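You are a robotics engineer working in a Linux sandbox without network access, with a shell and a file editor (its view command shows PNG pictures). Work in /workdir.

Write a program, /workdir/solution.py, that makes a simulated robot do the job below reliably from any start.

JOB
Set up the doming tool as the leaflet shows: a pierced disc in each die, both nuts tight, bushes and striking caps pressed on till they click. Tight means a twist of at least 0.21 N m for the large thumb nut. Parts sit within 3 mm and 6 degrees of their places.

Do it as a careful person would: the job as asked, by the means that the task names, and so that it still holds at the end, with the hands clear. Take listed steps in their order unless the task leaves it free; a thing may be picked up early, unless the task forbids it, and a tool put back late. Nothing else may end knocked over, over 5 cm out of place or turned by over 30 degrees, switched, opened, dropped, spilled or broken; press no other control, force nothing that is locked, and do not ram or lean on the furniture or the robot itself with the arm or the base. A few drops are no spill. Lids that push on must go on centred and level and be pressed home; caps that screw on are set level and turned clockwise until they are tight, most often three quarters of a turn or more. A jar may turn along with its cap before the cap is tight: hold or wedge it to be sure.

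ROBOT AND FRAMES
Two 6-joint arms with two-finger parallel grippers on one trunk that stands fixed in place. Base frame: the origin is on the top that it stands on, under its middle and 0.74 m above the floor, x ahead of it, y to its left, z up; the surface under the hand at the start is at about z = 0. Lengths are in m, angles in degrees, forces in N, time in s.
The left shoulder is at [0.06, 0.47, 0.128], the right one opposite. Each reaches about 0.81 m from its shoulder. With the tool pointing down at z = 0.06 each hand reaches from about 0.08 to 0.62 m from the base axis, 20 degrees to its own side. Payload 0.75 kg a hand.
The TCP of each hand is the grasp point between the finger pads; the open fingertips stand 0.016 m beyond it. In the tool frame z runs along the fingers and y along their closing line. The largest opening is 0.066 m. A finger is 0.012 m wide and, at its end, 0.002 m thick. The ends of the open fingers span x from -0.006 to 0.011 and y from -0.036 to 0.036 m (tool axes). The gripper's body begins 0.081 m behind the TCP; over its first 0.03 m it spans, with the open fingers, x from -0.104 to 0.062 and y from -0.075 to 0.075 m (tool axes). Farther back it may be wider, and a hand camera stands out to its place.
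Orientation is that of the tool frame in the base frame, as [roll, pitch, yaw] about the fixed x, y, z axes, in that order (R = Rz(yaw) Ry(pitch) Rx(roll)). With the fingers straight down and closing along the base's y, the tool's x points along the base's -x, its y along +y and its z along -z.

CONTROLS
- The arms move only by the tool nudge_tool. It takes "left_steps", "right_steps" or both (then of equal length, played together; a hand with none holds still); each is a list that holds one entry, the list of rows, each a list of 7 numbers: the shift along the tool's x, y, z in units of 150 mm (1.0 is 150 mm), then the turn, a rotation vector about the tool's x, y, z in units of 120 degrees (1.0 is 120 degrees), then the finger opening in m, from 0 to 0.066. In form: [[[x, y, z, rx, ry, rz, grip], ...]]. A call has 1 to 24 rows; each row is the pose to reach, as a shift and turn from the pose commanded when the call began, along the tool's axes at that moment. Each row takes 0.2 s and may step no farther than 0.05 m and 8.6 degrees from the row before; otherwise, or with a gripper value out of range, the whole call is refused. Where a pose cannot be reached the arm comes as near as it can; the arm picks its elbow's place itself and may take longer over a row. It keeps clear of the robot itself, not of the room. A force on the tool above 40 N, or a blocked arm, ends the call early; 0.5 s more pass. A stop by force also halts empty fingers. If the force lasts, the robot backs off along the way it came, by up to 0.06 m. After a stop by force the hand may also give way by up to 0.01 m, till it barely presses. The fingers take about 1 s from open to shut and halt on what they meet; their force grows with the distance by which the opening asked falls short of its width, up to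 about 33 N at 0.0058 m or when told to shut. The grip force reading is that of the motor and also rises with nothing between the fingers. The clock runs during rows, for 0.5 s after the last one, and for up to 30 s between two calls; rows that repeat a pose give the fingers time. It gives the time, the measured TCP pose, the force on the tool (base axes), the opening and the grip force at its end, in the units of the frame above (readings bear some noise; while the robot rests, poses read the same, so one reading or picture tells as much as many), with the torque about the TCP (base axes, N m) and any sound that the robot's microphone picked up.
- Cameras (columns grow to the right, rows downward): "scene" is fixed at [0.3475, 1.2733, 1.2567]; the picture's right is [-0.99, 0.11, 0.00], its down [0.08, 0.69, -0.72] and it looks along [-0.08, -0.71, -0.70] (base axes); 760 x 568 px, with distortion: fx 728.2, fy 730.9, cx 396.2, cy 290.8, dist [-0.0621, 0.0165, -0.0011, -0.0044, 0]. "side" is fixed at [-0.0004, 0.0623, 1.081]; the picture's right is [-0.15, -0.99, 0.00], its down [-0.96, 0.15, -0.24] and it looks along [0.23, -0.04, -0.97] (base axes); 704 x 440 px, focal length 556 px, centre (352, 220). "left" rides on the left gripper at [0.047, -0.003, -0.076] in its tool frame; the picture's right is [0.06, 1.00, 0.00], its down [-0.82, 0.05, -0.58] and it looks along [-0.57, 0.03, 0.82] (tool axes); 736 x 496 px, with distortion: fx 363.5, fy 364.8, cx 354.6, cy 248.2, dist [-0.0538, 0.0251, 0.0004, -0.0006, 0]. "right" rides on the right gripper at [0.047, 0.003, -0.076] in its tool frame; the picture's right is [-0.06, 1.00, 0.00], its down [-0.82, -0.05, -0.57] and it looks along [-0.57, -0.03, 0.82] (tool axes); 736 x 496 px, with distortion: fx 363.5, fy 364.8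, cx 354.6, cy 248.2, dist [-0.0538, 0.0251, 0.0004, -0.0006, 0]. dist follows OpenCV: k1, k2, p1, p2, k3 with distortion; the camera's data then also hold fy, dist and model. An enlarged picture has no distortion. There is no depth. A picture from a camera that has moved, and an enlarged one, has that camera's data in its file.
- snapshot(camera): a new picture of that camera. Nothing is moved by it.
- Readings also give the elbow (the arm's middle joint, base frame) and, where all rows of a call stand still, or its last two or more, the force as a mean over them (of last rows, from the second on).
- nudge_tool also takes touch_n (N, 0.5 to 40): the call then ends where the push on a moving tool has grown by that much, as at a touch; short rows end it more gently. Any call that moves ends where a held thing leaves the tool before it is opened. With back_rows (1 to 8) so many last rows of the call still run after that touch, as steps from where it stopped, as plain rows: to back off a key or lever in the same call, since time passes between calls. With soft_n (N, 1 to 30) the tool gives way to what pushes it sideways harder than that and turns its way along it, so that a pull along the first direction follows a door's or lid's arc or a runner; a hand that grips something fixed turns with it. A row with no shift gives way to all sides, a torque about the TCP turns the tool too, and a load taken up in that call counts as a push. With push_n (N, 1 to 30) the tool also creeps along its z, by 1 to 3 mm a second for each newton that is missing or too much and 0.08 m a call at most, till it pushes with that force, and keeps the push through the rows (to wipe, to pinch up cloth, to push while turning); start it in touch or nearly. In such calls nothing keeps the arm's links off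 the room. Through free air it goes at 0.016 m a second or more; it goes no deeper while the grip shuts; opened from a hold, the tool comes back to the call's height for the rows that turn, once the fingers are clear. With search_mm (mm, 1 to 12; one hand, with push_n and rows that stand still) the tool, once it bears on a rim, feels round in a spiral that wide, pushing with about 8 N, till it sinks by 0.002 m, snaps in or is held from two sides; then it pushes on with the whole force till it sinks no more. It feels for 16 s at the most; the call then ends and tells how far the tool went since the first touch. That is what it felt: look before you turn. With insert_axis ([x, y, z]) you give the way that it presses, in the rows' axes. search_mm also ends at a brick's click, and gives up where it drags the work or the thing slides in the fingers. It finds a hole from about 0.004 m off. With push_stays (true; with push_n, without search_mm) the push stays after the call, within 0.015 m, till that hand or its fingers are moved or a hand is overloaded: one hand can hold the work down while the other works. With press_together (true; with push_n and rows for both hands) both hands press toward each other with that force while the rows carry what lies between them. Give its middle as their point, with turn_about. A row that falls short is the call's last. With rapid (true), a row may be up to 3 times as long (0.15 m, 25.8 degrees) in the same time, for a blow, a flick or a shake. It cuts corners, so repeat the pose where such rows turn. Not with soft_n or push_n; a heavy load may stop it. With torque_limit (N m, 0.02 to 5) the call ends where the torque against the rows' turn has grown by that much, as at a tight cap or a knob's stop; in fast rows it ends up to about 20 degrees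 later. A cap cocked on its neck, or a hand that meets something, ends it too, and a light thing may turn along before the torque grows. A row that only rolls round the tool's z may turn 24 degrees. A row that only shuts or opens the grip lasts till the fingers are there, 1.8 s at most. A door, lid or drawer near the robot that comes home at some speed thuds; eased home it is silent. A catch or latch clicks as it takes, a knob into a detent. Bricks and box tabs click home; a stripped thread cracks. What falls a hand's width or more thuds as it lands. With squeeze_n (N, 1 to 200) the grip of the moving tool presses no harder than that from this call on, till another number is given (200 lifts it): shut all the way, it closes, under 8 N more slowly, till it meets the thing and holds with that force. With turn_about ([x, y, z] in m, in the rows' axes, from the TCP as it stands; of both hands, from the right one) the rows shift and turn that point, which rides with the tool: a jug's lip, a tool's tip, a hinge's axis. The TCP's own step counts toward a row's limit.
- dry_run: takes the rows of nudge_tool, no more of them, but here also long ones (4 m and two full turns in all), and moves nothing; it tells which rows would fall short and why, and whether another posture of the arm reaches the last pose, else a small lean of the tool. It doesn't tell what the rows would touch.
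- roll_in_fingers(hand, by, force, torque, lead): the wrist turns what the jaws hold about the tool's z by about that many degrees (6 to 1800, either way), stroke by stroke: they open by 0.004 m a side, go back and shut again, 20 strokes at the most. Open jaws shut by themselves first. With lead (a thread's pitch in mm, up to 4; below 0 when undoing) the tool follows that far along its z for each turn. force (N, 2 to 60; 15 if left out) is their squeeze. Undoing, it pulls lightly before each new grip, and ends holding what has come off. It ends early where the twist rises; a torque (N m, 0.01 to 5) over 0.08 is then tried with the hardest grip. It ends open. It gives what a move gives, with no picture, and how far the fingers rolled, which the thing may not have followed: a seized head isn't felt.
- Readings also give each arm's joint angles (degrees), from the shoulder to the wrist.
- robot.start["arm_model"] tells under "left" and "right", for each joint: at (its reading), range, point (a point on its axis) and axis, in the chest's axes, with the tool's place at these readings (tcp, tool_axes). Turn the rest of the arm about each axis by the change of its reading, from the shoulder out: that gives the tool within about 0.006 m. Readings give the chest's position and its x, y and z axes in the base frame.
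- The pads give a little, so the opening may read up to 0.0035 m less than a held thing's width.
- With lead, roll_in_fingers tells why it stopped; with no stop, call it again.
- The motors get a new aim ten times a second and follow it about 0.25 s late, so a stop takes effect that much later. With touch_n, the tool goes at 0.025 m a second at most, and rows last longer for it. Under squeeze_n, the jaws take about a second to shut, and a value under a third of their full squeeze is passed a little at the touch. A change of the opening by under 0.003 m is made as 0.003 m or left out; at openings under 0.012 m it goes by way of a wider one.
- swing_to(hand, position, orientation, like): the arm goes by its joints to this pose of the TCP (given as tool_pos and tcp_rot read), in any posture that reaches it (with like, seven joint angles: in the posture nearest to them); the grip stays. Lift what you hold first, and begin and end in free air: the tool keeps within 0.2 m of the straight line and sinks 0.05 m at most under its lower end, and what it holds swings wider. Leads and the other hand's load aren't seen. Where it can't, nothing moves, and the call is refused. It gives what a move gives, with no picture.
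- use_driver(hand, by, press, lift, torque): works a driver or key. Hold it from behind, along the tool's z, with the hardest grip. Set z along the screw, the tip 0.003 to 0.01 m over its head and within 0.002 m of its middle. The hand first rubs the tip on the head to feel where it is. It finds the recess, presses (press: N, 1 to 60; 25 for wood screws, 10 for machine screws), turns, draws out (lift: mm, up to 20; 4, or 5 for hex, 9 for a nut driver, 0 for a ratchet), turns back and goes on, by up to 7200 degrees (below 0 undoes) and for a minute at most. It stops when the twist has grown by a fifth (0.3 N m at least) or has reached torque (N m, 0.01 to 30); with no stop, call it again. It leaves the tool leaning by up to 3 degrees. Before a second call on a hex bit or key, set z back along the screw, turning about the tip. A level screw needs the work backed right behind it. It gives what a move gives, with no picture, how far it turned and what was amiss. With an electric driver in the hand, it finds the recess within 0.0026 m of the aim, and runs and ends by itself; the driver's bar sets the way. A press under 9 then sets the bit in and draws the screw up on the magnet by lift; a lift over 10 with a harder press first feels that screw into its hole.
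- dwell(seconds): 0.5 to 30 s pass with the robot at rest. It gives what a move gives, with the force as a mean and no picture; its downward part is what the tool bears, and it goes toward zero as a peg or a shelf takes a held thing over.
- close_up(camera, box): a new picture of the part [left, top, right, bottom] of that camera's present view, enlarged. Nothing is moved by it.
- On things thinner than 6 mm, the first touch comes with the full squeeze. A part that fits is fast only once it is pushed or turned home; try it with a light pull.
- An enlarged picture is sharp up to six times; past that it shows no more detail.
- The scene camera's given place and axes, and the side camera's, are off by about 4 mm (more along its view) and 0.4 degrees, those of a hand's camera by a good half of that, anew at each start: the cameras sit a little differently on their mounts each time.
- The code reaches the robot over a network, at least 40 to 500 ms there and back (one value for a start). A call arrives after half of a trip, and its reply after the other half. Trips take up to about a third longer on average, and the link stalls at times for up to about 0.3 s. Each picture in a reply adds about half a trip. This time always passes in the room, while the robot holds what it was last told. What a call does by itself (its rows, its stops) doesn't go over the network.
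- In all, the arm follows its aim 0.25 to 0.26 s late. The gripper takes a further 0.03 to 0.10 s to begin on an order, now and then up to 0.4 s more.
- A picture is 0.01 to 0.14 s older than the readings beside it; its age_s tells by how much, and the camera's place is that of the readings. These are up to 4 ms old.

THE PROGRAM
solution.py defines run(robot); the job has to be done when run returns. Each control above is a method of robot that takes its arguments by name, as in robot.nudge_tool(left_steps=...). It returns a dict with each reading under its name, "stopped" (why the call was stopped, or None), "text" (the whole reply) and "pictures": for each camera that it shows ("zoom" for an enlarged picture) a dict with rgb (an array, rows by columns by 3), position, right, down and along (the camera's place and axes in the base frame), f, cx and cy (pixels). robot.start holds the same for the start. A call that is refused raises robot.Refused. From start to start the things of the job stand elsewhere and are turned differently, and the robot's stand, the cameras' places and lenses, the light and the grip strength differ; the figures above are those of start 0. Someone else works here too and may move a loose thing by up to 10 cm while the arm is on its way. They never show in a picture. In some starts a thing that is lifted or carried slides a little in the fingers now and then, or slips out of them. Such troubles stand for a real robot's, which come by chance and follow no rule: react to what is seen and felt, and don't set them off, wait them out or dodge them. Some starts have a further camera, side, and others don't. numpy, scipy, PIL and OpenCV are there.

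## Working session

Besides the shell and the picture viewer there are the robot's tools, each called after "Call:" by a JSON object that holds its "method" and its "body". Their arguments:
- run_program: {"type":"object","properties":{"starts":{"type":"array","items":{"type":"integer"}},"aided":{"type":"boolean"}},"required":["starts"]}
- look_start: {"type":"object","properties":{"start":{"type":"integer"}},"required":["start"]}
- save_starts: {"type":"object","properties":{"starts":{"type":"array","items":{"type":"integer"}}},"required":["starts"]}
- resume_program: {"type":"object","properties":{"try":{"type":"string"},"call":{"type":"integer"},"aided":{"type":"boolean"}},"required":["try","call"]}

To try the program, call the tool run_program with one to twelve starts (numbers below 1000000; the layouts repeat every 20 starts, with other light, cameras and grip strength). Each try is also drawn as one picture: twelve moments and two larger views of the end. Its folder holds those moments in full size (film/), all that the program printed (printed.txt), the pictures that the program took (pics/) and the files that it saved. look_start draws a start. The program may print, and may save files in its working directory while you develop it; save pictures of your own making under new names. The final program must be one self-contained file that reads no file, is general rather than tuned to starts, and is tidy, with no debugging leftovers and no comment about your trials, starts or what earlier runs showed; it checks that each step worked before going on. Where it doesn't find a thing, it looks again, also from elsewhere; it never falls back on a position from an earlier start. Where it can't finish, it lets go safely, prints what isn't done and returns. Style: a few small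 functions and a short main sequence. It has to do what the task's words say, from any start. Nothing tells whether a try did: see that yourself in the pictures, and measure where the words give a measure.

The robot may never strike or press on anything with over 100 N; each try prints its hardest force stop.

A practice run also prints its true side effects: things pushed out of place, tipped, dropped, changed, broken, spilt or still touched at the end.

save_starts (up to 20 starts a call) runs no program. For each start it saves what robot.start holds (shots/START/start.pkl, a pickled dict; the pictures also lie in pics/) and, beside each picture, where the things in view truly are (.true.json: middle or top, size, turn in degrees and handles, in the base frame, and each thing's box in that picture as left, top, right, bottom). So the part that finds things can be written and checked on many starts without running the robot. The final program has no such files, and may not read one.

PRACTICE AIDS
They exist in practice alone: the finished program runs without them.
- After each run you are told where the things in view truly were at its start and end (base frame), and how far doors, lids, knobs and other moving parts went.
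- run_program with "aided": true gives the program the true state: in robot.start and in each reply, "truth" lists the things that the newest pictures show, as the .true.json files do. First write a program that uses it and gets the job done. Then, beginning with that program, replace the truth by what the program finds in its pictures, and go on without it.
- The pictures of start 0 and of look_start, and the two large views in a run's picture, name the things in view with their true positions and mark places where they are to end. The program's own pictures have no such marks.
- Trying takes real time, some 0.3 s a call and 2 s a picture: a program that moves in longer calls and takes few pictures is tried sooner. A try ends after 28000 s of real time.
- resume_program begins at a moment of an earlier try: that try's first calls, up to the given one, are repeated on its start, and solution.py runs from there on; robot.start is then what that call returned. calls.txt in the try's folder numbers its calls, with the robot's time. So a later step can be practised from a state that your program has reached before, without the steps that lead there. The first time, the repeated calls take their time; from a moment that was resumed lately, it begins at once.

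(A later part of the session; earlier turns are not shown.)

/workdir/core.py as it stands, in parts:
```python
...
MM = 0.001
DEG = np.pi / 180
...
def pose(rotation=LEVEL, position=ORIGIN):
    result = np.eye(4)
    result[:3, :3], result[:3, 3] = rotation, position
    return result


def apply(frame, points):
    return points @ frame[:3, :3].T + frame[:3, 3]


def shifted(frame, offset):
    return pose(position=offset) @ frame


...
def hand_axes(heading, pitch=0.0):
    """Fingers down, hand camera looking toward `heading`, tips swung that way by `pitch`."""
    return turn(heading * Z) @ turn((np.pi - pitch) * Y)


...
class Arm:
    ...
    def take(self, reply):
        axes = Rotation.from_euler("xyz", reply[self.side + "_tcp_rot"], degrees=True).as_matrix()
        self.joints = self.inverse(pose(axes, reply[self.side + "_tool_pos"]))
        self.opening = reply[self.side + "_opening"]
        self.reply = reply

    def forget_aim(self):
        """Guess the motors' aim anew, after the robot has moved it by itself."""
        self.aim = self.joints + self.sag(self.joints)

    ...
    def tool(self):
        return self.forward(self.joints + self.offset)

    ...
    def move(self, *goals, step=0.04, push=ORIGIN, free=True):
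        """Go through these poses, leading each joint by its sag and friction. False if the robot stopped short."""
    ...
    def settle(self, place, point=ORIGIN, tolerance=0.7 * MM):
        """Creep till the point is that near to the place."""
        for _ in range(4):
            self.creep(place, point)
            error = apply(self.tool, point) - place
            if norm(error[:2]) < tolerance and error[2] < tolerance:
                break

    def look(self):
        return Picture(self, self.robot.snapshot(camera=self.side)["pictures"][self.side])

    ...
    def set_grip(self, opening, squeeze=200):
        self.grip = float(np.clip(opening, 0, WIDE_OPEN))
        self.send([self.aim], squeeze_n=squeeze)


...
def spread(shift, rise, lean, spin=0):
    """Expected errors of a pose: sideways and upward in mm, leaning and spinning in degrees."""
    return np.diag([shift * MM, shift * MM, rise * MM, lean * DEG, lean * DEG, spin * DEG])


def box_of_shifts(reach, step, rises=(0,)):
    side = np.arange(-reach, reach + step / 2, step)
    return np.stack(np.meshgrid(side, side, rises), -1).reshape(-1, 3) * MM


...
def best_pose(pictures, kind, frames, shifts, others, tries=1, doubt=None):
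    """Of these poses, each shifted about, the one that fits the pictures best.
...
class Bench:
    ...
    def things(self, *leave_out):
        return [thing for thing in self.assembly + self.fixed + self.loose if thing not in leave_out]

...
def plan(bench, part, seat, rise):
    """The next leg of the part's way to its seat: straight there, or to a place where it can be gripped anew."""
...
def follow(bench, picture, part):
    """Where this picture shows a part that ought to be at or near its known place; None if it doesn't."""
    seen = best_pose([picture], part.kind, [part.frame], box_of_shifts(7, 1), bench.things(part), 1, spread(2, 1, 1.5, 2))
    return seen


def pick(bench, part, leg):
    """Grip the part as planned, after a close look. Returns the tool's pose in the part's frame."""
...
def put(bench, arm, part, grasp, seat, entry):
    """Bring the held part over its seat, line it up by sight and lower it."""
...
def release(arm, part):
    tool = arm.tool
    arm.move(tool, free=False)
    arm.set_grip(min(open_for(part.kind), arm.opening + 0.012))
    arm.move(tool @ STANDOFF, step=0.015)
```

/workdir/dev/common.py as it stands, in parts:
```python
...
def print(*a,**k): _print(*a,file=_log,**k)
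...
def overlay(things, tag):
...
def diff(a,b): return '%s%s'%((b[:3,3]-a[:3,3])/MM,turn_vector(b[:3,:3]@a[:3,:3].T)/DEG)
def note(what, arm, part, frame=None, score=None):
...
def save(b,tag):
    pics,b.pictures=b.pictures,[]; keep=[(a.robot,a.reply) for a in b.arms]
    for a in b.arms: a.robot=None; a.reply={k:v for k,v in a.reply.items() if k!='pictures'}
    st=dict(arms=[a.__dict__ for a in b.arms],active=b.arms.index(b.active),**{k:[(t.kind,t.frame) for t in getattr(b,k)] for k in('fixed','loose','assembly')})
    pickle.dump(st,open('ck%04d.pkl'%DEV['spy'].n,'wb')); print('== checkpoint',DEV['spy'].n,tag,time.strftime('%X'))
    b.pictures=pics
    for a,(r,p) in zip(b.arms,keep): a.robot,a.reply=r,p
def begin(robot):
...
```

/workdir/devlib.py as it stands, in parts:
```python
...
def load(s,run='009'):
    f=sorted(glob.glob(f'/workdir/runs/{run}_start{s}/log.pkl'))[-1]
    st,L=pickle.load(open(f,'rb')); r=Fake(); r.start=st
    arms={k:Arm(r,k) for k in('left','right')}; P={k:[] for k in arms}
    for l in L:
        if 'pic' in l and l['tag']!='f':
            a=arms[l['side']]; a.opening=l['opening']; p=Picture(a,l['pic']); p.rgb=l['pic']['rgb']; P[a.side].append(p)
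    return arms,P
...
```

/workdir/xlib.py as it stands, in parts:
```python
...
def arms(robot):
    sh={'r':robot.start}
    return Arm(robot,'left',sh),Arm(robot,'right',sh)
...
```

```bash
cd /workdir && cat dev/common.py dev/e1.py dev/e2.py build.py m.py tp.py truth.py; cat dev/resume.json; ls runs runs/017_start0
```

```text
import pickle, time, os, json, sys
np.set_printoptions(precision=1, suppress=True, linewidth=200)
_log=open('log.txt','w',buffering=1); _print=print
def print(*a,**k): _print(*a,file=_log,**k)
class Spy:
    def __init__(s, robot, n=0): s.r=robot; s.n=n; s.start=robot.start; s.Refused=robot.Refused; s.last=None; s.t=0
    def __getattr__(s, k):
        f=getattr(s.r,k)
        def g(**kw):
            s.n+=1; r=f(**kw); s.last=r; s.t=r.get('t',s.t)
            if r.get('stopped'): print('   STOP',k,r['stopped'])
            if 'sound' in r.get('text','').lower() or 'click' in r.get('text',''): print('   SOUND',s.n,[l for l in r['text'].split('\n') if 'sound' in l.lower() or 'click' in l])
            return r
        return g
DEV=dict(pic=None,k=0,bench=None,spy=None)
_look=Arm.look
def look(self):
    d=self.robot.snapshot(camera=self.side)['pictures'][self.side]; p=Picture(self,d); DEV['pic']=p; DEV['rgb']=d['rgb']; DEV['drawn']=None; return p
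Arm.look=look
def overlay(things, tag):
    p=DEV['pic']
    if DEV['drawn'] is None:
        DEV['drawn']=(255*(DEV['rgb']/255.)**.7).astype(np.uint8); DEV['drawn']=cv2.resize(DEV['drawn'],None,fx=2,fy=2,interpolation=cv2.INTER_CUBIC); DEV['name']='o%04d_%s.jpg'%(DEV['spy'].n,tag)
    o=DEV['drawn']
    for t,others,col in things:
        P,_=p.outline(t.shape,t.frame,others)
        if len(P):
            for u,v in (p.pixels(apply(inv(p.camera)@t.frame,P))+.5)*2-.5: cv2.circle(o,(int(u*16),int(v*16)),16,col,-1,cv2.LINE_AA,4)
    cv2.imwrite(DEV['name'],o[...,::-1],[1,88])
def diff(a,b): return '%s%s'%((b[:3,3]-a[:3,3])/MM,turn_vector(b[:3,:3]@a[:3,:3].T)/DEG)
def note(what, arm, part, frame=None, score=None):
    b=DEV['bench']; head='%4d %4.0fs %s %s %s'%(DEV['spy'].n,DEV['spy'].t,arm.side[0],part.kind,what)
    if what in('pick','check'):
        print(head,diff(part.frame,frame),'%.2f'%score); overlay([(Thing(part.kind,frame),b.things(part),(0,255,0))],what+part.kind)
    elif what=='hand':
        print(head,(inv(arm.tool)@frame)[:3,3]/MM,(inv(arm.tool)@frame)[:3,2]/DEG,'%.2f'%score); overlay([(Thing(part.kind,frame),[],(0,255,0))],what+part.kind)
    elif what=='assembly':
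        print(head,diff(part.frame,frame),'%.2f'%score); T=[Thing(t.kind,frame@inv(part.frame)@t.frame) for t in b.assembly]
        overlay([(t,[u for u in T if u is not t]+b.loose,(255,0,255)) for t in T],what)
    elif what=='grip': print(head,'open %.1f force %.1f'%(arm.opening/MM,arm.reply[arm.side+'_finger_force']),diff(part.frame,arm.tool).split(']')[0])
    elif what=='lower': print(head,diff(frame,arm.tool).split(']')[0],'Fz %.0f'%arm.reply[arm.side+'_ft_force'][2],'%.1f'%(arm.opening/MM))
    else: print(head,diff(frame,arm.tool),np.array(arm.reply[arm.side+'_ft_force']),'%.1f'%(arm.opening/MM))
def save(b,tag):
    pics,b.pictures=b.pictures,[]; keep=[(a.robot,a.reply) for a in b.arms]
    for a in b.arms: a.robot=None; a.reply={k:v for k,v in a.reply.items() if k!='pictures'}
    st=dict(arms=[a.__dict__ for a in b.arms],active=b.arms.index(b.active),**{k:[(t.kind,t.frame) for t in getattr(b,k)] for k in('fixed','loose','assembly')})
    pickle.dump(st,open('ck%04d.pkl'%DEV['spy'].n,'wb')); print('== checkpoint',DEV['spy'].n,tag,time.strftime('%X'))
    b.pictures=pics
    for a,(r,p) in zip(b.arms,keep): a.robot,a.reply=r,p
def begin(robot):
    cfg=json.load(open('/workdir/dev/resume.json')) if robot.start.get('t',0)>0 else None
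    spy=DEV['spy']=Spy(robot,cfg['call'] if cfg else 0)
    if not cfg:
        b=DEV['bench']=Bench(spy); b.survey(); print([(t.kind[:3],(t.middle/MM).round().tolist()) for t in b.loose]); save(b,'survey'); return b
    st=pickle.load(open('/workdir/runs/%s/ck%04d.pkl'%(cfg['try'],cfg['call']),'rb')); b=DEV['bench']=Bench.__new__(Bench); b.arms=[]; b.pictures=[]
    for d in st['arms']: a=Arm.__new__(Arm); a.__dict__=d; a.robot=spy; b.arms.append(a)
    b.active=b.arms[st['active']]
    for k in('fixed','loose','assembly'): setattr(b,k,[Thing(*t) for t in st[k]])
    return b
SEATS=[("die",36,17.2,23.5),("disc",36,49.7,49.7),("sleeve",98,17.2,91),("plate",0,59.5,91),("washer",98,69.5,91)]
def run(robot):
    b=begin(robot)
    for k,x,z,e in SEATS:
        for sg in (1,-1)[:1+(x>0)]:
          if sum(t.kind==k for t in b.assembly)>(sg<0): continue
          part=[t for t in b.loose if t.kind==k][0]
          while part in b.loose:
            seat=b.assembly[0].frame@pose(position=np.array([sg*x,0,z])*MM)
            leg=plan(b,part,seat,(e-z+12)*MM); arm=leg.arm; final=leg.goal is seat
            g=pick(b,part,leg); put(b,arm,part,g,leg.goal,(e-z)*MM*final); release(arm,part)
            if k=='disc': part.frame=shifted(part.frame,-0.0042*Z)
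            p=arm.look()
            if final: b.loose.remove(part); b.assembly.append(part); see_assembly(b,p)
            s=follow(b,p,part); note('check',arm,part,s.frame,s.score)
            if not final: part.frame=s.frame
            save(b,k)
def run(robot):
    b=begin(robot); rng=np.random.default_rng(0); L=[]
    for arm,h,p,c in ((b.arms[0],-70,10,[0.32,-0.0,0.13]),(b.arms[0],-70,30,[0.32,-0.09,0.13]),(b.arms[0],-20,0,[0.3,0.3,0.1]),(b.arms[1],30,0,[0.3,-0.1,0.14])):
        b.use(arm)
        for k in range(4):
            G=pose(hand_axes((h+rng.normal()*8)*DEG,p*DEG),c+rng.normal(size=3)*[.01,.01,0])
            arm.move(within_reach(arm,shifted(G,0.03*Z+rng.normal(size=3)*[.03,.03,0]))); arm.move(within_reach(arm,shifted(G,0.03*Z)),shifted(G,0.012*Z)); line='%s'%((arm.tool[:3,3]-G[:3,3]-0.012*Z)/MM)
            G=shifted(G,rng.normal(size=3)*[.001,.001,0]); arm.move(shifted(G,0.006*Z),step=0.012); line+='%s'%((arm.tool[:3,3]-G[:3,3]-0.006*Z)/MM)
            for z in 2,2,2,-4,-12:
                P=G[:3,3]+z*MM*Z; arm.creep(np.r_[P[:2],min(P[2],arm.tool[2,3])]); line+=' %s'%((arm.tool[:3,3]-P)/MM)
            print(line,'%.1f'%(norm(turn_vector(G[:3,:3]@arm.tool[:3,:3].T))/DEG))
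import sys,glob
parts=[open(f).read().rstrip('\n') for f in sorted(glob.glob('/workdir/src/*.py'))]
text='\n\n\n'.join(parts)+'\n'
open('/workdir/core.py','w').write(text)
for h in sys.argv[1:]:
    if h!='final': text+='\n\n'+open('/workdir/dev/common.py').read()+'\n'+open(f'/workdir/dev/{h}.py').read()
if sys.argv[1:]: open('/workdir/solution.py','w').write(text)
import sys,glob,cv2,numpy as np
# m.py run pattern... : montage of overlays
run=sys.argv[1]; F=[]
for p in sys.argv[2:]:
    if not p.startswith('-'): F+=sorted(glob.glob(f'/workdir/runs/{run}/o*{p}*.jpg'))
w=int(([a[2:] for a in sys.argv if a.startswith('-w')] or [736])[0]); cols=int(([a[2:] for a in sys.argv if a.startswith('-c')] or [2])[0]); z='-z' in sys.argv
O=[]
for f in F:
    o=cv2.imread(f)
    if z: o=o[:640,256:1216]
    o=cv2.resize(o,(w,w*o.shape[0]//o.shape[1]),interpolation=cv2.INTER_AREA); cv2.putText(o,f.split('/')[-1][1:-4],(5,16),0,0.55,(0,255,255),1,cv2.LINE_AA); O.append(o)
while len(O)%cols: O.append(np.zeros_like(O[0]))
cv2.imwrite('/workdir/v/a.png',np.vstack([np.hstack(O[i:i+cols]) for i in range(0,len(O),cols)]))
# planner on the true layouts
from devlib import *
import sys,core
SEATS=[("die",36,17.2,23.5),("disc",36,49.7,49.7),("sleeve",98,17.2,91),("plate",0,58.8,91),("washer",98,68.8,91),("nut",98,72.8,91),("bush",36,59.6,68.8),("punch",36,46.4,81.3),("cap",36,107.7,116.1)]
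def bench_of(s):
    r=Fake(); r.start=pickle.load(open(f'shots/{s}/start.pkl','rb')); b=Bench(r); tr=truth.things(s)
    for t in tr:
        k=KIND[t['name']]; sh=SHAPES[k]; c=np.array(t['centre'])
        if k in('bolster','plate'): f=pose(turn(t['yaw']*DEG*Z),c-sh.middle)
        else: f=with_axis(sh,turn((t['yaw']-90)*DEG*Z)@turn(t['tilt']*DEG*Y)@Z,c); 
        T=Thing(k,f)
        if T.lowest<0: T.frame=shifted(f,-T.lowest*Z)
        (b.assembly if k=='bolster' else b.loose).append(T)
    D=sorted([t for t in b.loose if t.kind=='disc'],key=lambda t:t.middle[1]); P=[t for t in b.loose if t.kind=='plate'][0]
    yaw=np.arctan2(*(D[1].middle-D[0].middle)[[1,0]])-np.pi/2
    L=Thing('left board',pose(turn(yaw*Z),D[0].middle*[1,1,0])@pose(position=-5*MM*X)); R=Thing('right board',shifted(P.frame,-0.021*Z)@pose(position=0.085*Y))
    b.fixed=[L,R]+[Thing(kind,bd.frame@pose(position=np.array([x,y,9])*MM)) for bd in (L,R) for kind,x,y in FIXTURES[bd.kind]]
    for k in 'bush','cap':
        if sum(t.kind==k for t in b.loose)<2:
            o=[t for t in b.loose if t.kind==k][0]; b.loose.append(Thing(k,pose(position=[o.middle[0],o.middle[1]-0.07,0.009])))
    return b
if __name__=='__main__':
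  for s in map(int,sys.argv[1:]):
    b=bench_of(s); line='%d'%s; t0=time.time()
    for k,x,z,e in SEATS:
        line+=' | '+k[:3]
        for sg in (1,-1)[:1+(x>0)]:
            seat=b.assembly[0].frame@pose(position=np.array([sg*x,0,z])*MM); part=[t for t in b.loose if t.kind==k][0]
            for _ in range(3):
                leg=plan(b,part,seat,(e-z+12)*MM)
                if leg.arm is None: line+=' NONE'; break
                line+=' %s%.0f/%.0f(%.1f)'%(leg.arm.side[0],tilt(leg.tool)/DEG,tilt(inv(leg.frame)@leg.tool)/DEG,leg.cost)
                part.frame=leg.goal
                if leg.goal is seat: break
                line+='>'
            part.frame=seat; b.loose.remove(part); b.assembly.append(part)
    print(line,'%.0fs'%(time.time()-t0),flush=True)
import json,glob,pickle
def things(s):
    out=[]
    for f in glob.glob(f'/workdir/shots/{s}/pics/000_*.true.json'):
        d=json.load(open(f))
        for t in d['things']:
            if not any(o['name']==t['name'] and o['centre']==t['centre'] for o in out): out.append(t)
    return sorted(out,key=lambda t:(t['name'],t['centre'][1]))
if __name__=='__main__':
    for s in range(20):
        st=pickle.load(open(f'shots/{s}/start.pkl','rb'))
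        print('==',s,list(st['pictures']),st['pictures']['scene']['position'],st['pictures'].get('side',{}).get('position'), 'sh',st['arm_model']['left']['point'][1])
        L={}
        for t in things(s):
            L.setdefault(t['name'],[]).append('(%d,%d,%d%s%s)'%(*[round(1000*c) for c in t['centre']],' y%d'%t['yaw'] if t['name'] in('die bolster','guide plate') or t['tilt'] else '',' T%d'%t['tilt'] if t['tilt'] else ''))
        print('  '+'; '.join(k.split()[-1]+''.join(v) for k,v in L.items()))
{"try":"010_start0","call":193}
runs:
002_start0
003_start0
004_start0
005_start10
006_start0
007_start0
008_start0
008_start10
008_start5
009_start1
009_start11
009_start12
009_start13
009_start14
009_start2
009_start3
009_start4
009_start6
009_start7
009_start8
009_start9
010_start0
011_start0
012_start0
013_start0
014_start0
015_start0
016_start0
017_start0

runs/017_start0:
calls.txt
ck0223.pkl
ck0247.pkl
ck0270.pkl
ck0292.pkl
ck0317.pkl
film
film.png
log.txt
o0198_pickplate.jpg
o0205_handplate.jpg
o0207_handplate.jpg
o0223_assembly.jpg
o0228_pickwasher.jpg
o0235_handwasher.jpg
o0237_handwasher.jpg
o0247_checkwasher.jpg
o0250_pickwasher.jpg
o0257_handwasher.jpg
o0259_handwasher.jpg
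o0270_assembly.jpg
o0273_pickwasher.jpg
o0280_handwasher.jpg
o0282_handwasher.jpg
o0292_checkwasher.jpg
o0297_pickwasher.jpg
o0304_handwasher.jpg
o0306_handwasher.jpg
o0317_assembly.jpg
pics
printed.txt
solution.py
```

View /workdir/start0/pics/000_scene.png

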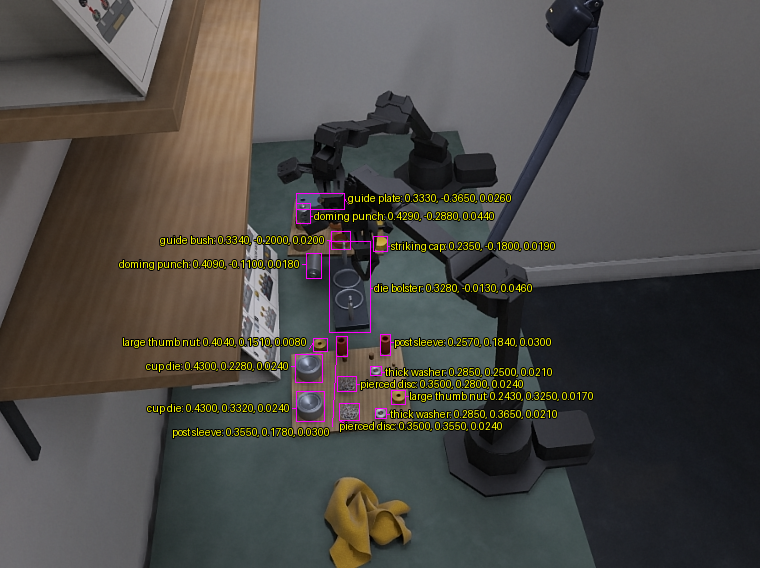

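```bash
cd /workdir && echo '{"try":"017_start0","call":317}' > dev/resume.json && cat > dev/e3.py <<'EOF'
def run(robot):
    b=begin(robot)
    for k,x,z,e in [("nut",98,73.5,91)]:
        for sg in (1,-1):
          if sum(t.kind==k for t in b.assembly)>(sg<0): continue
          part=[t for t in b.loose if t.kind==k][0]
          while part in b.loose:
            seat=b.assembly[0].frame@pose(position=np.array([sg*x,0,z])*MM)
            leg=plan(b,part,seat,(e-z+12)*MM); arm=leg.arm; final=leg.goal is seat
            g=pick(b,part,leg); mouth=put(b,arm,part,g,leg.goal,(e-z)*MM*final)
            if final:
                save(b,'nut on tip')
                for i in range(3):
                    r=arm.robot.roll_in_fingers(hand=arm.side,by=1800,force=15,torque=0.35,lead=1.25)
                    print(r['text']); print({k:v for k,v in r.items() if k not in('text','pictures')})
                    arm.take(r); arm.forget_aim(); arm.grip=arm.opening
                    print((apply(arm.tool,mouth)-part.frame[:3,3])/MM)
                    p=arm.look(); overlay([(part,[],(0,255,0))],'roll')
                return
            release(arm,part)
            p=arm.look()
            s=follow(b,p,part); note('check',arm,part,s.frame,s.score)
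            part.frame=s.frame
            save(b,k)
EOF
python3 build.py e3
```

```text
(no output)
```

Call:
{"method": "resume_program", "body": {"try": "017_start0", "call": 317}}

```text
start 0: the program ran to its end; ended at 623 s after 26 calls; force stops 0; side effects: post nut is still touched; picture: runs/018_start0/film.png
truly, at the start (base frame, m): die bolster middle [0.328, -0.013, 0.046], turned -89.0 degrees; guide plate middle [0.333, -0.365, 0.026], turned -5.0 degrees; cup die middle [0.43, 0.332, 0.024], turned -90.0 degrees; pierced disc middle [0.35, 0.355, 0.024], turned -90.0 degrees; post sleeve middle [0.355, 0.178, 0.03], turned 39.0 degrees; thick washer middle [0.285, 0.365, 0.021], turned -90.0 degrees; doming punch middle [0.409, -0.11, 0.018], turned 175.0 degrees; cup die middle [0.43, 0.228, 0.024], turned -90.0 degrees; pierced disc middle [0.35, 0.28, 0.024], turned -90.0 degrees; post sleeve middle [0.257, 0.184, 0.03], turned 41.0 degrees; thick washer middle [0.285, 0.25, 0.021], turned -90.0 degrees; doming punch middle [0.429, -0.288, 0.044], turned -95.0 degrees; large thumb nut middle [0.243, 0.325, 0.017], turned -90.0 degrees; guide bush middle [0.334, -0.2, 0.02], turned -140.0 degrees; striking cap middle [0.235, -0.18, 0.019], turned 144.0 degrees; large thumb nut middle [0.404, 0.151, 0.008], turned 11.0 degrees
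truly, at the end (base frame, m): die bolster middle [0.328, -0.013, 0.046], turned -89.0 degrees; guide plate middle [0.328, -0.014, 0.065], turned 91.0 degrees; cup die middle [0.329, -0.05, 0.033], turned -120.0 degrees; post sleeve middle [0.327, 0.084, 0.039], turned 25.0 degrees; doming punch middle [0.409, -0.11, 0.018], turned 175.0 degrees; cup die middle [0.327, 0.022, 0.033], turned -90.0 degrees; pierced disc middle [0.326, 0.022, 0.046], turned -117.0 degrees; post sleeve middle [0.33, -0.111, 0.039], turned 55.0 degrees; thick washer middle [0.327, 0.084, 0.072], turned -113.0 degrees; doming punch middle [0.429, -0.288, 0.044], turned -95.0 degrees; large thumb nut middle [0.327, 0.085, 0.088], turned 100.0 degrees; guide bush middle [0.334, -0.2, 0.02], turned -140.0 degrees; striking cap middle [0.235, -0.18, 0.019], turned 144.0 degrees; large thumb nut middle [0.404, 0.151, 0.008], turned 11.0 degrees; guide bush middle [0.341, -0.28, 0.02], turned -95.0 degrees; striking cap middle [0.239, -0.256, 0.019], turned -3.0 degrees
```

```bash
cd /workdir && cat runs/018_start0/log.txt; tail -8 runs/018_start0/calls.txt | cut -c1-300; python3 m.py 018_start0 pick hand roll -c3 -w600 -z
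```

```text
 322  469s l nut pick [ 1.3 -0.1 -0.5][ 0.  -0.8  0. ] 0.95
 325  474s l nut grip open 28.1 force 32.8 [ 0.7  0.3 17.6
 329  480s l nut hand [-1.1 -0.3 18.5] [  0.1   0.  -57.3] 0.42
 329  480s l bolster assembly [-0.4  0.5 -0.4][-0.   0.  -0.2] 0.69
 330  481s l nut settled [ 0.3  0.3 -1.1][-0.1  0.1  0.2] [ 1.2 -0.1  2.7] 28.1
 331  481s l nut hand [-0.9 -0.1 18.7] [ -0.2   0.  -57.3] 0.48
 331  481s l bolster assembly [ 0.3 -0.1 -0.2][-0. -0.  0.] 0.68
 332  483s l nut settled [-0.  -0.3  0.4][0.3 0.2 0.2] [1.7 0.4 3.7] 28.1
 333  484s l nut lower [-0.2  0.1 16.4 Fz 3 28.1
 334  485s l nut lower [-0.7  0.5 11.2 Fz 3 28.1
 335  487s l nut lower [-0.3 -0.1  6.4 Fz 16 28.1
 336  488s l nut lower [-0.2 -0.3  6.3 Fz 15 28.1
 337  490s l nut lower [-0.1 -0.3  6.4 Fz 17 28.1
== checkpoint 337 nut on tip 04:46:10
t: 559.7
left_tool_pos: [0.3262, 0.0861, 0.0876]
left_tcp_rot: [178.9, 0.4, -47.6]
left_ft_force: [2.6, -1.5, 2.9]
left_mean force: [3.29, -2.49, 3.61]
left_torque: [0.14, 0.09, 0.08]
left_opening: 0.0655
left_finger_force: 0.1
left_joint angles: [54.8, 25.0, 0.0, 81.9, 1.2, 73.3, -173.2]
left_elbow: [0.164, 0.322, 0.3749]
right_tool_pos: [0.2845, -0.5541, 0.2214]
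right_tcp_rot: [178.6, 2.3, -179.6]
right_ft_force: [0.3, 0.2, 0.3]
right_mean force: [0.19, -0.22, -0.08]
right_torque: [-0.02, 0.02, 0.02]
right_opening: 0.0343
right_finger_force: 0.0
right_joint angles: [-22.4, -23.6, 0.0, 114.8, 2.1, 87.3, -22.9]
right_elbow: [-0.0009, -0.445, 0.4269]
chest position: [-0.0002, 0.0001, 0.1281]
chest axes: [[1.0, 0.0, 0.0], [0.0, 1.0, 0.0], [0.0, 0.0, 1.0]]
fingers rolled: 143.0
strokes: 5
{'stopped': None, 't': 559.7, 'left_tool_pos': [0.3262, 0.0861, 0.0876], 'left_tcp_rot': [178.9, 0.4, -47.6], 'left_ft_force': [2.6, -1.5, 2.9], 'left_mean force': [3.29, -2.49, 3.61], 'left_torque': [0.14, 0.09, 0.08], 'left_opening': 0.0655, 'left_finger_force': 0.1, 'left_joint angles': [54.8, 25.0, 0.0, 81.9, 1.2, 73.3, -173.2], 'left_elbow': [0.164, 0.322, 0.3749], 'right_tool_pos': [0.2845, -0.5541, 0.2214], 'right_tcp_rot': [178.6, 2.3, -179.6], 'right_ft_force': [0.3, 0.2, 0.3], 'right_mean force': [0.19, -0.22, -0.08], 'right_torque': [-0.02, 0.02, 0.02], 'right_opening': 0.0343, 'right_finger_force': 0.0, 'right_joint angles': [-22.4, -23.6, 0.0, 114.8, 2.1, 87.3, -22.9], 'right_elbow': [-0.0009, -0.445, 0.4269], 'chest position': [-0.0002, 0.0001, 0.1281], 'chest axes': [[1.0, 0.0, 0.0], [0.0, 1.0, 0.0], [0.0, 0.0, 1.0]], 'fingers rolled': 143.0, 'strokes': 5}
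[-0.5  0.3 -4.6]
   STOP roll_in_fingers the arm has no room for the strokes
t: 588.3
left_tool_pos: [0.3256, 0.0878, 0.0876]
left_tcp_rot: [179.2, 0.6, -49.7]
left_ft_force: [1.9, -1.1, 0.9]
left_torque: [0.02, 0.07, 0.1]
left_opening: 0.0257
left_finger_force: 12.7
left_joint angles: [54.8, 24.9, 0.0, 82.0, 0.9, 73.6, -175.2]
left_elbow: [0.164, 0.322, 0.3749]
right_tool_pos: [0.2845, -0.5541, 0.2215]
right_tcp_rot: [178.6, 2.3, -179.7]
right_ft_force: [0.4, 0.3, -0.9]
right_torque: [0.0, 0.0, 0.02]
right_opening: 0.0343
right_finger_force: 0.2
right_joint angles: [-22.3, -23.6, 0.0, 114.8, 2.1, 87.3, -22.8]
right_elbow: [-0.0009, -0.445, 0.4269]
chest position: [-0.0002, 0.0001, 0.1281]
chest axes: [[1.0, 0.0, 0.0], [0.0, 1.0, 0.0], [0.0, 0.0, 1.0]]
fingers rolled: 3.0
strokes: 3
stopped: the arm has no room for the strokes
{'stopped': 'the arm has no room for the strokes', 't': 588.3, 'left_tool_pos': [0.3256, 0.0878, 0.0876], 'left_tcp_rot': [179.2, 0.6, -49.7], 'left_ft_force': [1.9, -1.1, 0.9], 'left_torque': [0.02, 0.07, 0.1], 'left_opening': 0.0257, 'left_finger_force': 12.7, 'left_joint angles': [54.8, 24.9, 0.0, 82.0, 0.9, 73.6, -175.2], 'left_elbow': [0.164, 0.322, 0.3749], 'right_tool_pos': [0.2845, -0.5541, 0.2215], 'right_tcp_rot': [178.6, 2.3, -179.7], 'right_ft_force': [0.4, 0.3, -0.9], 'right_torque': [0.0, 0.0, 0.02], 'right_opening': 0.0343, 'right_finger_force': 0.2, 'right_joint angles': [-22.3, -23.6, 0.0, 114.8, 2.1, 87.3, -22.8], 'right_elbow': [-0.0009, -0.445, 0.4269], 'chest position': [-0.0002, 0.0001, 0.1281], 'chest axes': [[1.0, 0.0, 0.0], [0.0, 1.0, 0.0], [0.0, 0.0, 1.0]], 'fingers rolled': 3.0, 'strokes': 3}
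[-1.   2.1 -4.6]
   STOP roll_in_fingers the arm has no room for the strokes
t: 622.4
left_tool_pos: [0.3248, 0.0885, 0.089]
left_tcp_rot: [-179.5, 0.8, -50.9]
left_ft_force: [5.4, -6.0, 3.5]
left_torque: [0.11, 0.18, -0.05]
left_opening: 0.0261
left_finger_force: 12.6
left_joint angles: [55.4, 24.9, 0.0, 81.9, -0.4, 74.0, -175.4]
left_elbow: [0.162, 0.322, 0.3749]
right_tool_pos: [0.2844, -0.554, 0.2215]
right_tcp_rot: [178.6, 2.3, -179.7]
right_ft_force: [0.5, 0.0, 1.0]
right_torque: [0.02, 0.01, 0.06]
right_opening: 0.0343
right_finger_force: 0.1
right_joint angles: [-22.3, -23.6, 0.0, 114.8, 2.1, 87.3, -22.8]
right_elbow: [-0.0009, -0.445, 0.4269]
chest position: [-0.0002, 0.0001, 0.1281]
chest axes: [[1.0, 0.0, 0.0], [0.0, 1.0, 0.0], [0.0, 0.0, 1.0]]
fingers rolled: 3.0
strokes: 3
stopped: the arm has no room for the strokes
{'stopped': 'the arm has no room for the strokes', 't': 622.4, 'left_tool_pos': [0.3248, 0.0885, 0.089], 'left_tcp_rot': [-179.5, 0.8, -50.9], 'left_ft_force': [5.4, -6.0, 3.5], 'left_torque': [0.11, 0.18, -0.05], 'left_opening': 0.0261, 'left_finger_force': 12.6, 'left_joint angles': [55.4, 24.9, 0.0, 81.9, -0.4, 74.0, -175.4], 'left_elbow': [0.162, 0.322, 0.3749], 'right_tool_pos': [0.2844, -0.554, 0.2215], 'right_tcp_rot': [178.6, 2.3, -179.7], 'right_ft_force': [0.5, 0.0, 1.0], 'right_torque': [0.02, 0.01, 0.06], 'right_opening': 0.0343, 'right_finger_force': 0.1, 'right_joint angles': [-22.3, -23.6, 0.0, 114.8, 2.1, 87.3, -22.8], 'right_elbow': [-0.0009, -0.445, 0.4269], 'chest position': [-0.0002, 0.0001, 0.1281], 'chest axes': [[1.0, 0.0, 0.0], [0.0, 1.0, 0.0], [0.0, 0.0, 1.0]], 'fingers rolled': 3.0, 'strokes': 3}
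[-1.4  3.  -3. ]
336 488.4 s nudge_tool
337 489.6 s nudge_tool
338 559.7 s roll_in_fingers
339 559.9 s snapshot
340 588.3 s roll_in_fingers
341 588.4 s snapshot
342 622.4 s roll_in_fingers
343 622.5 s snapshot
```

View /workdir/v/a.png

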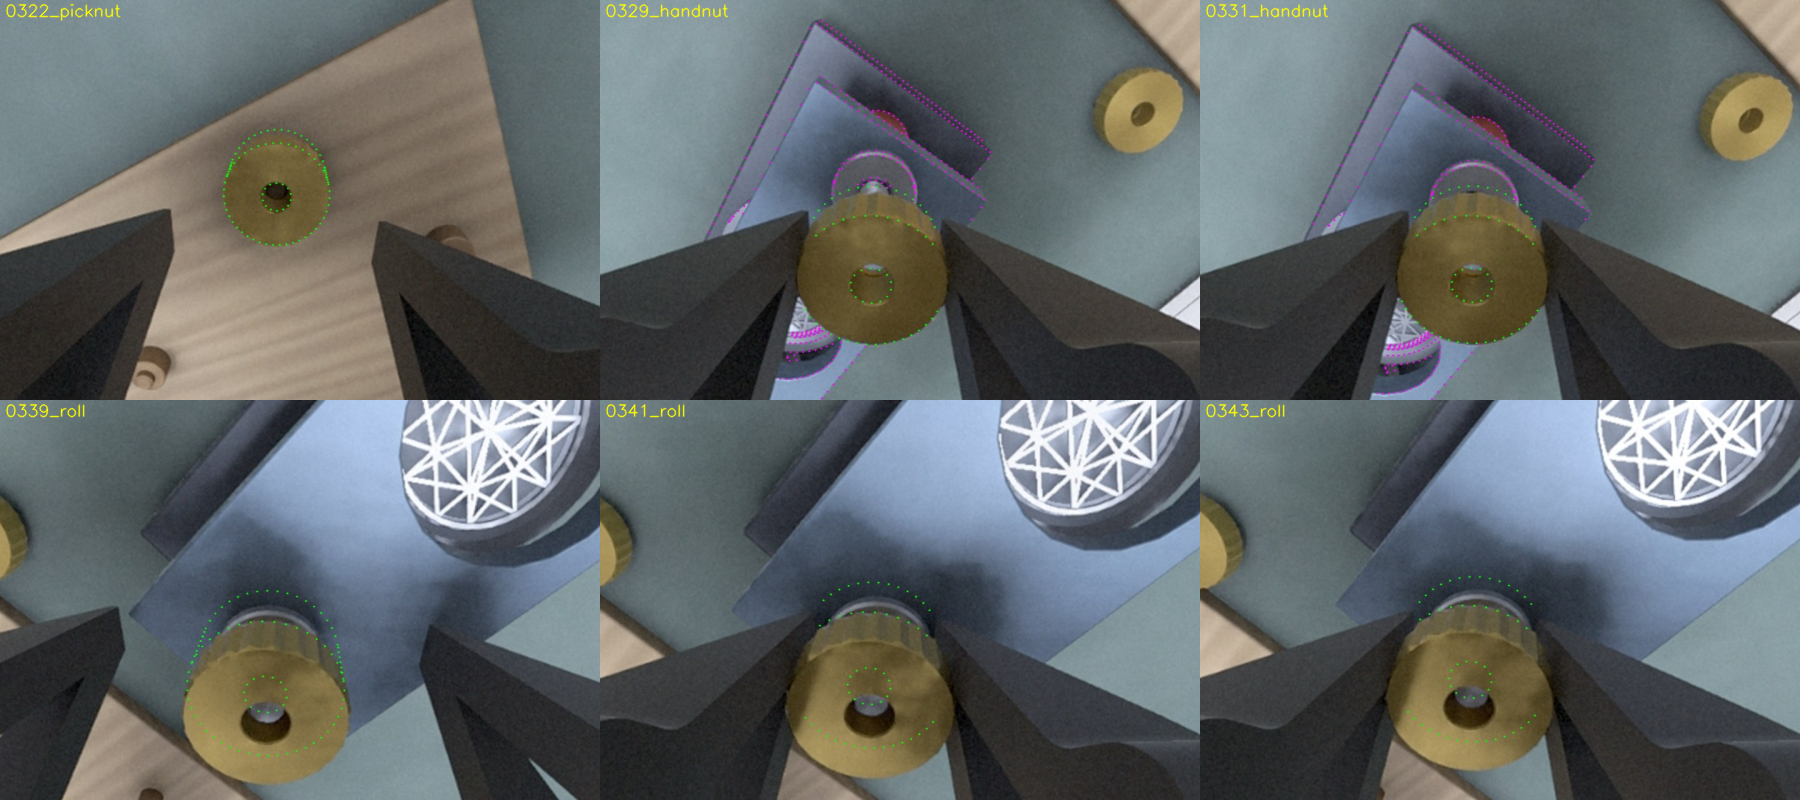

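```bash
cd /workdir && cat runs/018_start0/printed.txt | head -30; python3 - <<'EOF'
import pickle,numpy as np
st=pickle.load(open('runs/018_start0/ck0337.pkl','rb'))
print(np.degrees(st['arms'][0]['joints']), st['arms'][0]['reply']['text'])
s=pickle.load(open('shots/0/start.pkl','rb'))
print(s['arm_model']['left']['range'], s['arm_model']['left']['axis'])
EOF
```

```text
[-54.07562361  23.47794666  82.19955842  -2.71187297  73.50403355
   6.69996683] t: 489.6
left_tool_pos: [0.3258, 0.0875, 0.0987]
left_tcp_rot: [-177.5, 1.1, 120.0]
left_ft_force: [1.3, -1.4, 16.8]
left_torque: [0.29, 0.24, -0.05]
left_opening: 0.0281
left_finger_force: 32.8
left_joint angles: [54.1, 23.5, 0.0, 82.1, 2.7, 73.6, -6.7]
left_elbow: [0.1618, 0.329, 0.3787]
right_tool_pos: [0.2848, -0.5552, 0.2205]
right_tcp_rot: [178.6, 2.1, -179.6]
right_ft_force: [2.4, -1.2, 0.3]
right_torque: [0.01, 0.04, 0.06]
right_opening: 0.0343
right_finger_force: 0.0
right_joint angles: [-22.5, -23.4, 0.0, 114.7, 2.1, 87.4, -23.0]
right_elbow: [0.0001, -0.4449, 0.4271]
left joints allow a turn about the tool's z of: [160.0, -180.0]
chest position: [-0.0002, 0.0001, 0.1281]
chest axes: [[1.0, 0.0, 0.0002], [0.0, 1.0, 0.0], [-0.0002, 0.0, 1.0]]
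[[-175.0, 175.0], [-104.0, 70.0], [0.0, 0.0], [2.0, 178.0], [-175.0, 175.0], [-105.0, 126.0], [-175.0, 175.0]] [[0.0, 0.0, -1.0], [0.7607, 0.6491, 0.0], [0.0, 0.0, 0.0], [0.7607, 0.6491, 0.0], [-0.6373, 0.7468, -0.1901], [0.7609, 0.6489, -0.0012], [0.0146, -0.0152, 0.9998]]
```

```bash
cd /workdir && echo '{"try":"018_start0","call":337}' > dev/resume.json && cat > dev/e3.py <<'EOF'
def twist(arm, angle, step=20*DEG, **opt):
    count=int(np.ceil(abs(angle)/step)); n=min(count,24)
    rows=[[0,0,0,0,0,angle*(i+1)/count/(120*DEG),arm.grip] for i in range(n)]
    arm.take(arm.robot.nudge_tool(**{arm.side+'_steps':[rows]},**opt)); arm.aim[5]+=angle*n/count
    if arm.reply['stopped']: print(arm.reply['text']); arm.forget_aim()
    print('  twist %d t %.0f q5 %.1f lag %.1f'%(angle/DEG,arm.reply['t'],arm.joints[5]/DEG,(arm.aim[5]-arm.joints[5])/DEG),np.array(arm.reply[arm.side+'_torque'])*100,np.array(arm.reply[arm.side+'_ft_force']),arm.tool[:3,3]/MM,'%.1f'%(arm.opening/MM))
    return not arm.reply['stopped']
def run(robot):
    b=begin(robot); arm=b.arms[0]
    part=min([t for t in b.loose if t.kind=='nut'],key=lambda t:norm(t.middle-arm.tool[:3,3]))
    seat=part.frame; part.frame=shifted(seat,6.5*MM*Z)
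    for s in range(8):
        ok=True
        while ok and arm.aim[5]<155*DEG:
            ok=twist(arm,min(80*DEG,160*DEG-arm.aim[5]),torque_limit=0.3)
        arm.set_grip(0.043)
        twist(arm,-160*DEG-arm.aim[5])
        p=arm.look()
        s=best_pose([p],'nut',[part.frame],box_of_shifts(0,1,np.arange(-3,3.1,.5)),b.things(part),1,spread(.3,2,.5)); note('check',arm,part,s.frame,s.score); print('height',(s.frame[:3,3]-seat[:3,3])/MM)
        part.frame=shifted(seat,(s.frame[2,3]-seat[2,3])*Z)
        save(b,'stroke')
        if not ok: break
        arm.settle(part.frame[:3,3]+0.015*Z)
        arm.set_grip(0,15)
EOF
python3 build.py e3
```

```text
(no output)
```

Call:
{"method": "resume_program", "body": {"try": "018_start0", "call": 337}}

```text
start 0: the program ran to its end; ended at 628 s after 79 calls; force stops 1, the hardest at 40 N; side effects: none; picture: runs/019_start0/film.png
truly, at the start (base frame, m): die bolster middle [0.328, -0.013, 0.046], turned -89.0 degrees; guide plate middle [0.333, -0.365, 0.026], turned -5.0 degrees; cup die middle [0.43, 0.332, 0.024], turned -90.0 degrees; pierced disc middle [0.35, 0.355, 0.024], turned -90.0 degrees; post sleeve middle [0.355, 0.178, 0.03], turned 39.0 degrees; thick washer middle [0.285, 0.365, 0.021], turned -90.0 degrees; doming punch middle [0.409, -0.11, 0.018], turned 175.0 degrees; cup die middle [0.43, 0.228, 0.024], turned -90.0 degrees; pierced disc middle [0.35, 0.28, 0.024], turned -90.0 degrees; post sleeve middle [0.257, 0.184, 0.03], turned 41.0 degrees; thick washer middle [0.285, 0.25, 0.021], turned -90.0 degrees; doming punch middle [0.429, -0.288, 0.044], turned -95.0 degrees; large thumb nut middle [0.243, 0.325, 0.017], turned -90.0 degrees; guide bush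 middle [0.334, -0.2, 0.02], turned -140.0 degrees; striking cap middle [0.235, -0.18, 0.019], turned 144.0 degrees; large thumb nut middle [0.404, 0.151, 0.008], turned 11.0 degrees
truly, at the end (base frame, m): die bolster middle [0.342, -0.055, 0.046], turned -93.0 degrees; guide plate middle [0.342, -0.055, 0.065], turned 86.0 degrees; cup die middle [0.34, -0.09, 0.033], turned -124.0 degrees; pierced disc middle [0.339, -0.09, 0.046], turned -19.0 degrees; post sleeve middle [0.348, 0.043, 0.039], turned 21.0 degrees; thick washer middle [0.336, -0.153, 0.072], turned -143.0 degrees; doming punch middle [0.409, -0.11, 0.018], turned 175.0 degrees; cup die middle [0.344, -0.019, 0.033], turned -93.0 degrees; pierced disc middle [0.343, -0.019, 0.046], turned -120.0 degrees; thick washer middle [0.348, 0.042, 0.072], turned -113.0 degrees; doming punch middle [0.432, -0.302, 0.044], turned -90.0 degrees; large thumb nut middle [0.348, 0.043, 0.085], turned -174.0 degrees; guide bush middle [0.332, -0.222, 0.02], turned -135.0 degrees; striking cap middle [0.231, -0.209, 0.019], turned 149.0 degrees; large thumb nut middle [0.404, 0.151, 0.008], turned 11.0 degrees; guide bush middle [0.344, -0.301, 0.02], turned -91.0 degrees
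```

```bash
cd /workdir && cat runs/019_start0/log.txt | grep -v '^right_\|^chest'; python3 m.py 019_start0 check -c4 -w450 -z
```

```text
  twist 80 t 491 q5 85.9 lag 0.7 [28. 29.  9.] [ 1.9 -1.1 13.9] [326.2  83.   97.3] 28.1
  twist 73 t 492 q5 159.1 lag 0.9 [-14.   3.  13.] [-4.4  6.8 10.4] [325.9  83.   96.3] 28.1
  twist -320 t 497 q5 -159.1 lag -0.9 [  4.   0. -11.] [1.3 0.1 1.6] [325.2  83.3  86.9] 43.3
 342  497s l nut check [-0.7  0.2  1.2][-0.2  0.1  0. ] 0.92
height [-0.7  0.2  7.7]
== checkpoint 342 stroke 04:51:19
  twist 80 t 502 q5 -80.5 lag 0.8 [-24.   5.  28.] [ 0.7 -0.4  3.7] [323.5  81.1  86.6] 26.5
  twist 80 t 504 q5 0.1 lag 0.2 [23. 30. 19.] [-3.9  5.8  5.5] [323.8  85.8  86.5] 25.7
  twist 80 t 505 q5 79.6 lag 0.7 [21. 34. 20.] [-3.3  5.   1.4] [328.   84.9  86.6] 25.7
  twist 79 t 506 q5 159.6 lag 0.4 [ 2. 15.  8.] [-0.2  1.  -0.5] [328.6  81.4  86.8] 25.7
   STOP nudge_tool stopped in row 10 (left hand): the force on the tool passed its limit at 40 N (the readings are from after the stop); the commanded pose is now the measured one
t: 509.9
left_tool_pos: [0.3313, 0.1112, 0.0851]
left_tcp_rot: [-178.8, -3.1, 118.5]
left_ft_force: [1.6, -2.5, 0.8]
left_torque: [0.17, 0.02, 0.09]
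left_opening: 0.0425
left_finger_force: 0.1
left_joint angles: [52.6, 23.9, 0.0, 84.2, 0.8, 75.1, -9.2]
left_elbow: [0.167, 0.3301, 0.378]
left joints allow a turn about the tool's z of: [160.0, -180.0]
stops so far: 1, the hardest at 40 N
stopped in row 10 (left hand): the force on the tool passed its limit at 40 N (the readings are from after the stop); the commanded pose is now the measured one
  twist -320 t 510 q5 9.1 lag 0.0 [17.  2.  9.] [ 1.6 -2.5  0.8] [332.2 106.8  84.3] 42.5
 351  510s l nut check [0.2 0.2 3.3][ 0.1 -0.1 -0. ] 0.57
height [ 0.2  0.2 11. ]
== checkpoint 351 stroke 04:51:46
  twist 80 t 523 q5 89.7 lag 1.3 [-8. 16. 28.] [-1.6 20.  -6.7] [329.3  70.4  80.2] 0.0
  twist 69 t 524 q5 158.6 lag 1.4 [ 21. -20.  26.] [ 3.7 17.3 -0.1] [331.1  72.5  81.5] 0.0
  twist -320 t 530 q5 -159.3 lag -0.7 [  5. -47. -16.] [-0.7 -9.   6.2] [278.5  23.  102.6] 41.7
 361  530s l nut check [0. 0. 0.][0. 0. 0.] 0.00
height [ 0.  0. 11.]
== checkpoint 361 stroke 04:52:37
  twist 80 t 547 q5 -81.9 lag 0.3 [ -7. -12.   5.] [-1.5  1.2  1. ] [326.7  82.3  86. ] 0.0
  twist 80 t 549 q5 -2.2 lag 0.6 [ -8. -13.   5.] [-2.6  5.3  0.9] [327.2  83.1  86. ] 0.0
  twist 80 t 550 q5 78.1 lag 0.4 [13. -2. 11.] [ 2.3 -4.4  2.6] [327.6  82.5  85.2] 0.0
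  twist 80 t 552 q5 158.1 lag 0.3 [-16.   1.  11.] [-2.1  4.8  0. ] [326.9  83.5  85.1] 0.0
  twist -318 t 557 q5 -158.6 lag -1.4 [ 17. -13. -40.] [-14.6   2.3  -0.2] [292.2  65.8  81.3] 41.0
 373  557s l nut check [-0.   0.   2.9][-0. -0. -0.] 0.03
height [-0.   0.  13.9]
== checkpoint 373 stroke 04:53:03
  twist 80 t 566 q5 -79.4 lag 0.4 [-9.  5. 11.] [-1.2  2.1  0.4] [326.2  83.   88.3] 0.0
  twist 80 t 568 q5 0.6 lag 0.4 [-1. -5.  9.] [-1.5  1.5  0.1] [326.1  82.9  88.4] 0.0
  twist 80 t 569 q5 80.6 lag 0.4 [ 5.  6. 16.] [-0.3 -0.5  0.4] [326.4  82.6  88.4] 0.0
  twist 78 t 570 q5 159.7 lag 0.3 [-4.  4. 14.] [-0.7  1.9 -0.3] [326.   83.4  88.2] 0.0
  twist -320 t 576 q5 -159.2 lag -0.8 [ 6.  5. -3.] [-2.7  3.3 -0.6] [324.8  82.4  87.5] 43.3
 384  576s l nut check [-0.1  0.   3.2][-0.1  0.  -0. ] 0.08
height [-0.1  0.  17.1]
== checkpoint 384 stroke 04:53:18
  twist 80 t 581 q5 -79.7 lag -0.1 [-10. -12.   2.] [-2.9  4.3 -1.4] [327.4  82.3  88.6] 0.0
  twist 80 t 583 q5 0.5 lag -0.3 [ 7.  1. 13.] [-1.8  2.2 -0.2] [327.5  82.7  88.7] 0.0
  twist 80 t 584 q5 80.3 lag -0.1 [-16.  -8.   5.] [-1.9  5.2  0.6] [327.9  82.7  88.7] 0.0
  twist 79 t 586 q5 160.1 lag -0.1 [ -1. -12.   6.] [ 1.  -2.1  1.3] [328.4  81.8  88.8] 0.0
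  twist -320 t 591 q5 -158.6 lag -1.4 [15.  2. -5.] [-0.1 -0.8 -0.4] [327.4  83.   86.8] 43.3
 393  591s l nut check [-0.1  0.1 -1.8][-0.1  0.   0. ] 0.07
height [-0.1  0.1 15.3]
== checkpoint 393 stroke 04:53:28
  twist 80 t 596 q5 -79.1 lag 0.3 [-6.  0.  8.] [-0.7  1.  -0.7] [326.8  81.2  86.5] 0.0
  twist 80 t 598 q5 0.9 lag 0.3 [-13.  -7.   1.] [-3.   3.1 -0.6] [326.9  81.5  86.6] 0.0
  twist 80 t 599 q5 81.0 lag 0.2 [-3. -7.  9.] [ 0.3 -0.3 -0.6] [327.3  81.4  86.8] 0.0
  twist 78 t 600 q5 159.6 lag 0.4 [ 9. -5. 10.] [ 0.8 -1.8 -0.1] [327.3  81.5  86.8] 0.0
  twist -320 t 606 q5 -158.6 lag -1.4 [13.  1. -3.] [-2.8  5.7 -1.2] [325.6  81.8  85.6] 42.9
 402  606s l nut check [ 0.  -0.1  0.4][-0. -0. -0.] 0.08
height [ 0.  -0.1 15.7]
== checkpoint 402 stroke 04:53:38
  twist 80 t 611 q5 -79.4 lag 0.3 [-14.   1.   8.] [-3.5  5.  -1.9] [327.4  81.9  86.6] 0.0
  twist 80 t 613 q5 1.1 lag -0.2 [-12. -10.   5.] [-1.2  3.3 -0.8] [327.9  81.5  86.9] 0.0
  twist 80 t 614 q5 80.9 lag -0.1 [-6. -5.  7.] [-0.9  0.8 -2. ] [327.7  81.8  86.9] 0.0
  twist 79 t 616 q5 159.8 lag 0.2 [-16.   1.  12.] [-1.1  0.6 -1.3] [327.9  81.7  87. ] 0.0
  twist -320 t 621 q5 -158.7 lag -1.3 [ 8. 15. -2.] [-0.7 -0.3 -0.6] [327.2  82.1  86. ] 42.1
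 411  621s l nut check [-0.1  0.  -1.8][-0.  0.  0.] 0.08
height [-0.1  0.  13.9]
== checkpoint 411 stroke 04:53:48
```

```bash
cd /workdir && cat > dev/e3.py <<'EOF'
def twist(arm, angle, step=20*DEG, **opt):
    count=int(np.ceil(abs(angle)/step)); n=min(count,24)
    rows=[[0,0,0,0,0,angle*(i+1)/count/(120*DEG),arm.grip] for i in range(n)]
    arm.take(arm.robot.nudge_tool(**{arm.side+'_steps':[rows]},**opt)); arm.aim[5]+=angle*n/count
    if arm.reply['stopped']: print(arm.reply['text']); arm.forget_aim()
    print('  twist %d t %.0f q5 %.1f lag %.1f'%(angle/DEG,arm.reply['t'],arm.joints[5]/DEG,(arm.aim[5]-arm.joints[5])/DEG),np.array(arm.reply[arm.side+'_torque'])*100,np.array(arm.reply[arm.side+'_ft_force']),arm.tool[:3,3]/MM,'%.1f'%(arm.opening/MM))
    return not arm.reply['stopped']
def run(robot):
    b=begin(robot); arm=b.arms[0]
    part=min([t for t in b.loose if t.kind=='nut'],key=lambda t:norm(t.middle-arm.tool[:3,3]))
    seat=part.frame; part.frame=shifted(seat,6.5*MM*Z)
    for s in range(7):
        ok=True
        arm.move(arm.tool,free=False)
        while ok and arm.aim[5]<155*DEG:
            ok=twist(arm,min(80*DEG,160*DEG-arm.aim[5]),torque_limit=0.3)
        if not ok:
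            for i in range(3): twist(arm,1*DEG)
        tool=arm.tool; arm.move(tool,free=False)
        arm.set_grip(0.043)
        print('opened',diff(tool,arm.tool))
        arm.move(pose(hand_axes(np.arctan2(-tool[1,0],-tool[0,0])),part.frame[:3,3]+0.026*Z))
        if not twist(arm,-160*DEG-arm.aim[5]): return
        p=arm.look()
        s=best_pose([p],'nut',[part.frame],box_of_shifts(0,1,np.arange(-3,3.1,.5)),b.things(part),1,spread(.3,2,.5)); note('check',arm,part,s.frame,s.score); print('height',(s.frame[:3,3]-seat[:3,3])/MM)
        part.frame=shifted(seat,(s.frame[2,3]-seat[2,3])*Z)
        save(b,'stroke')
        if not ok or s.score<0.7: break
        arm.settle(part.frame[:3,3]+0.0195*Z)
        arm.set_grip(0,15)
EOF
python3 build.py e3
```

```text
(no output)
```

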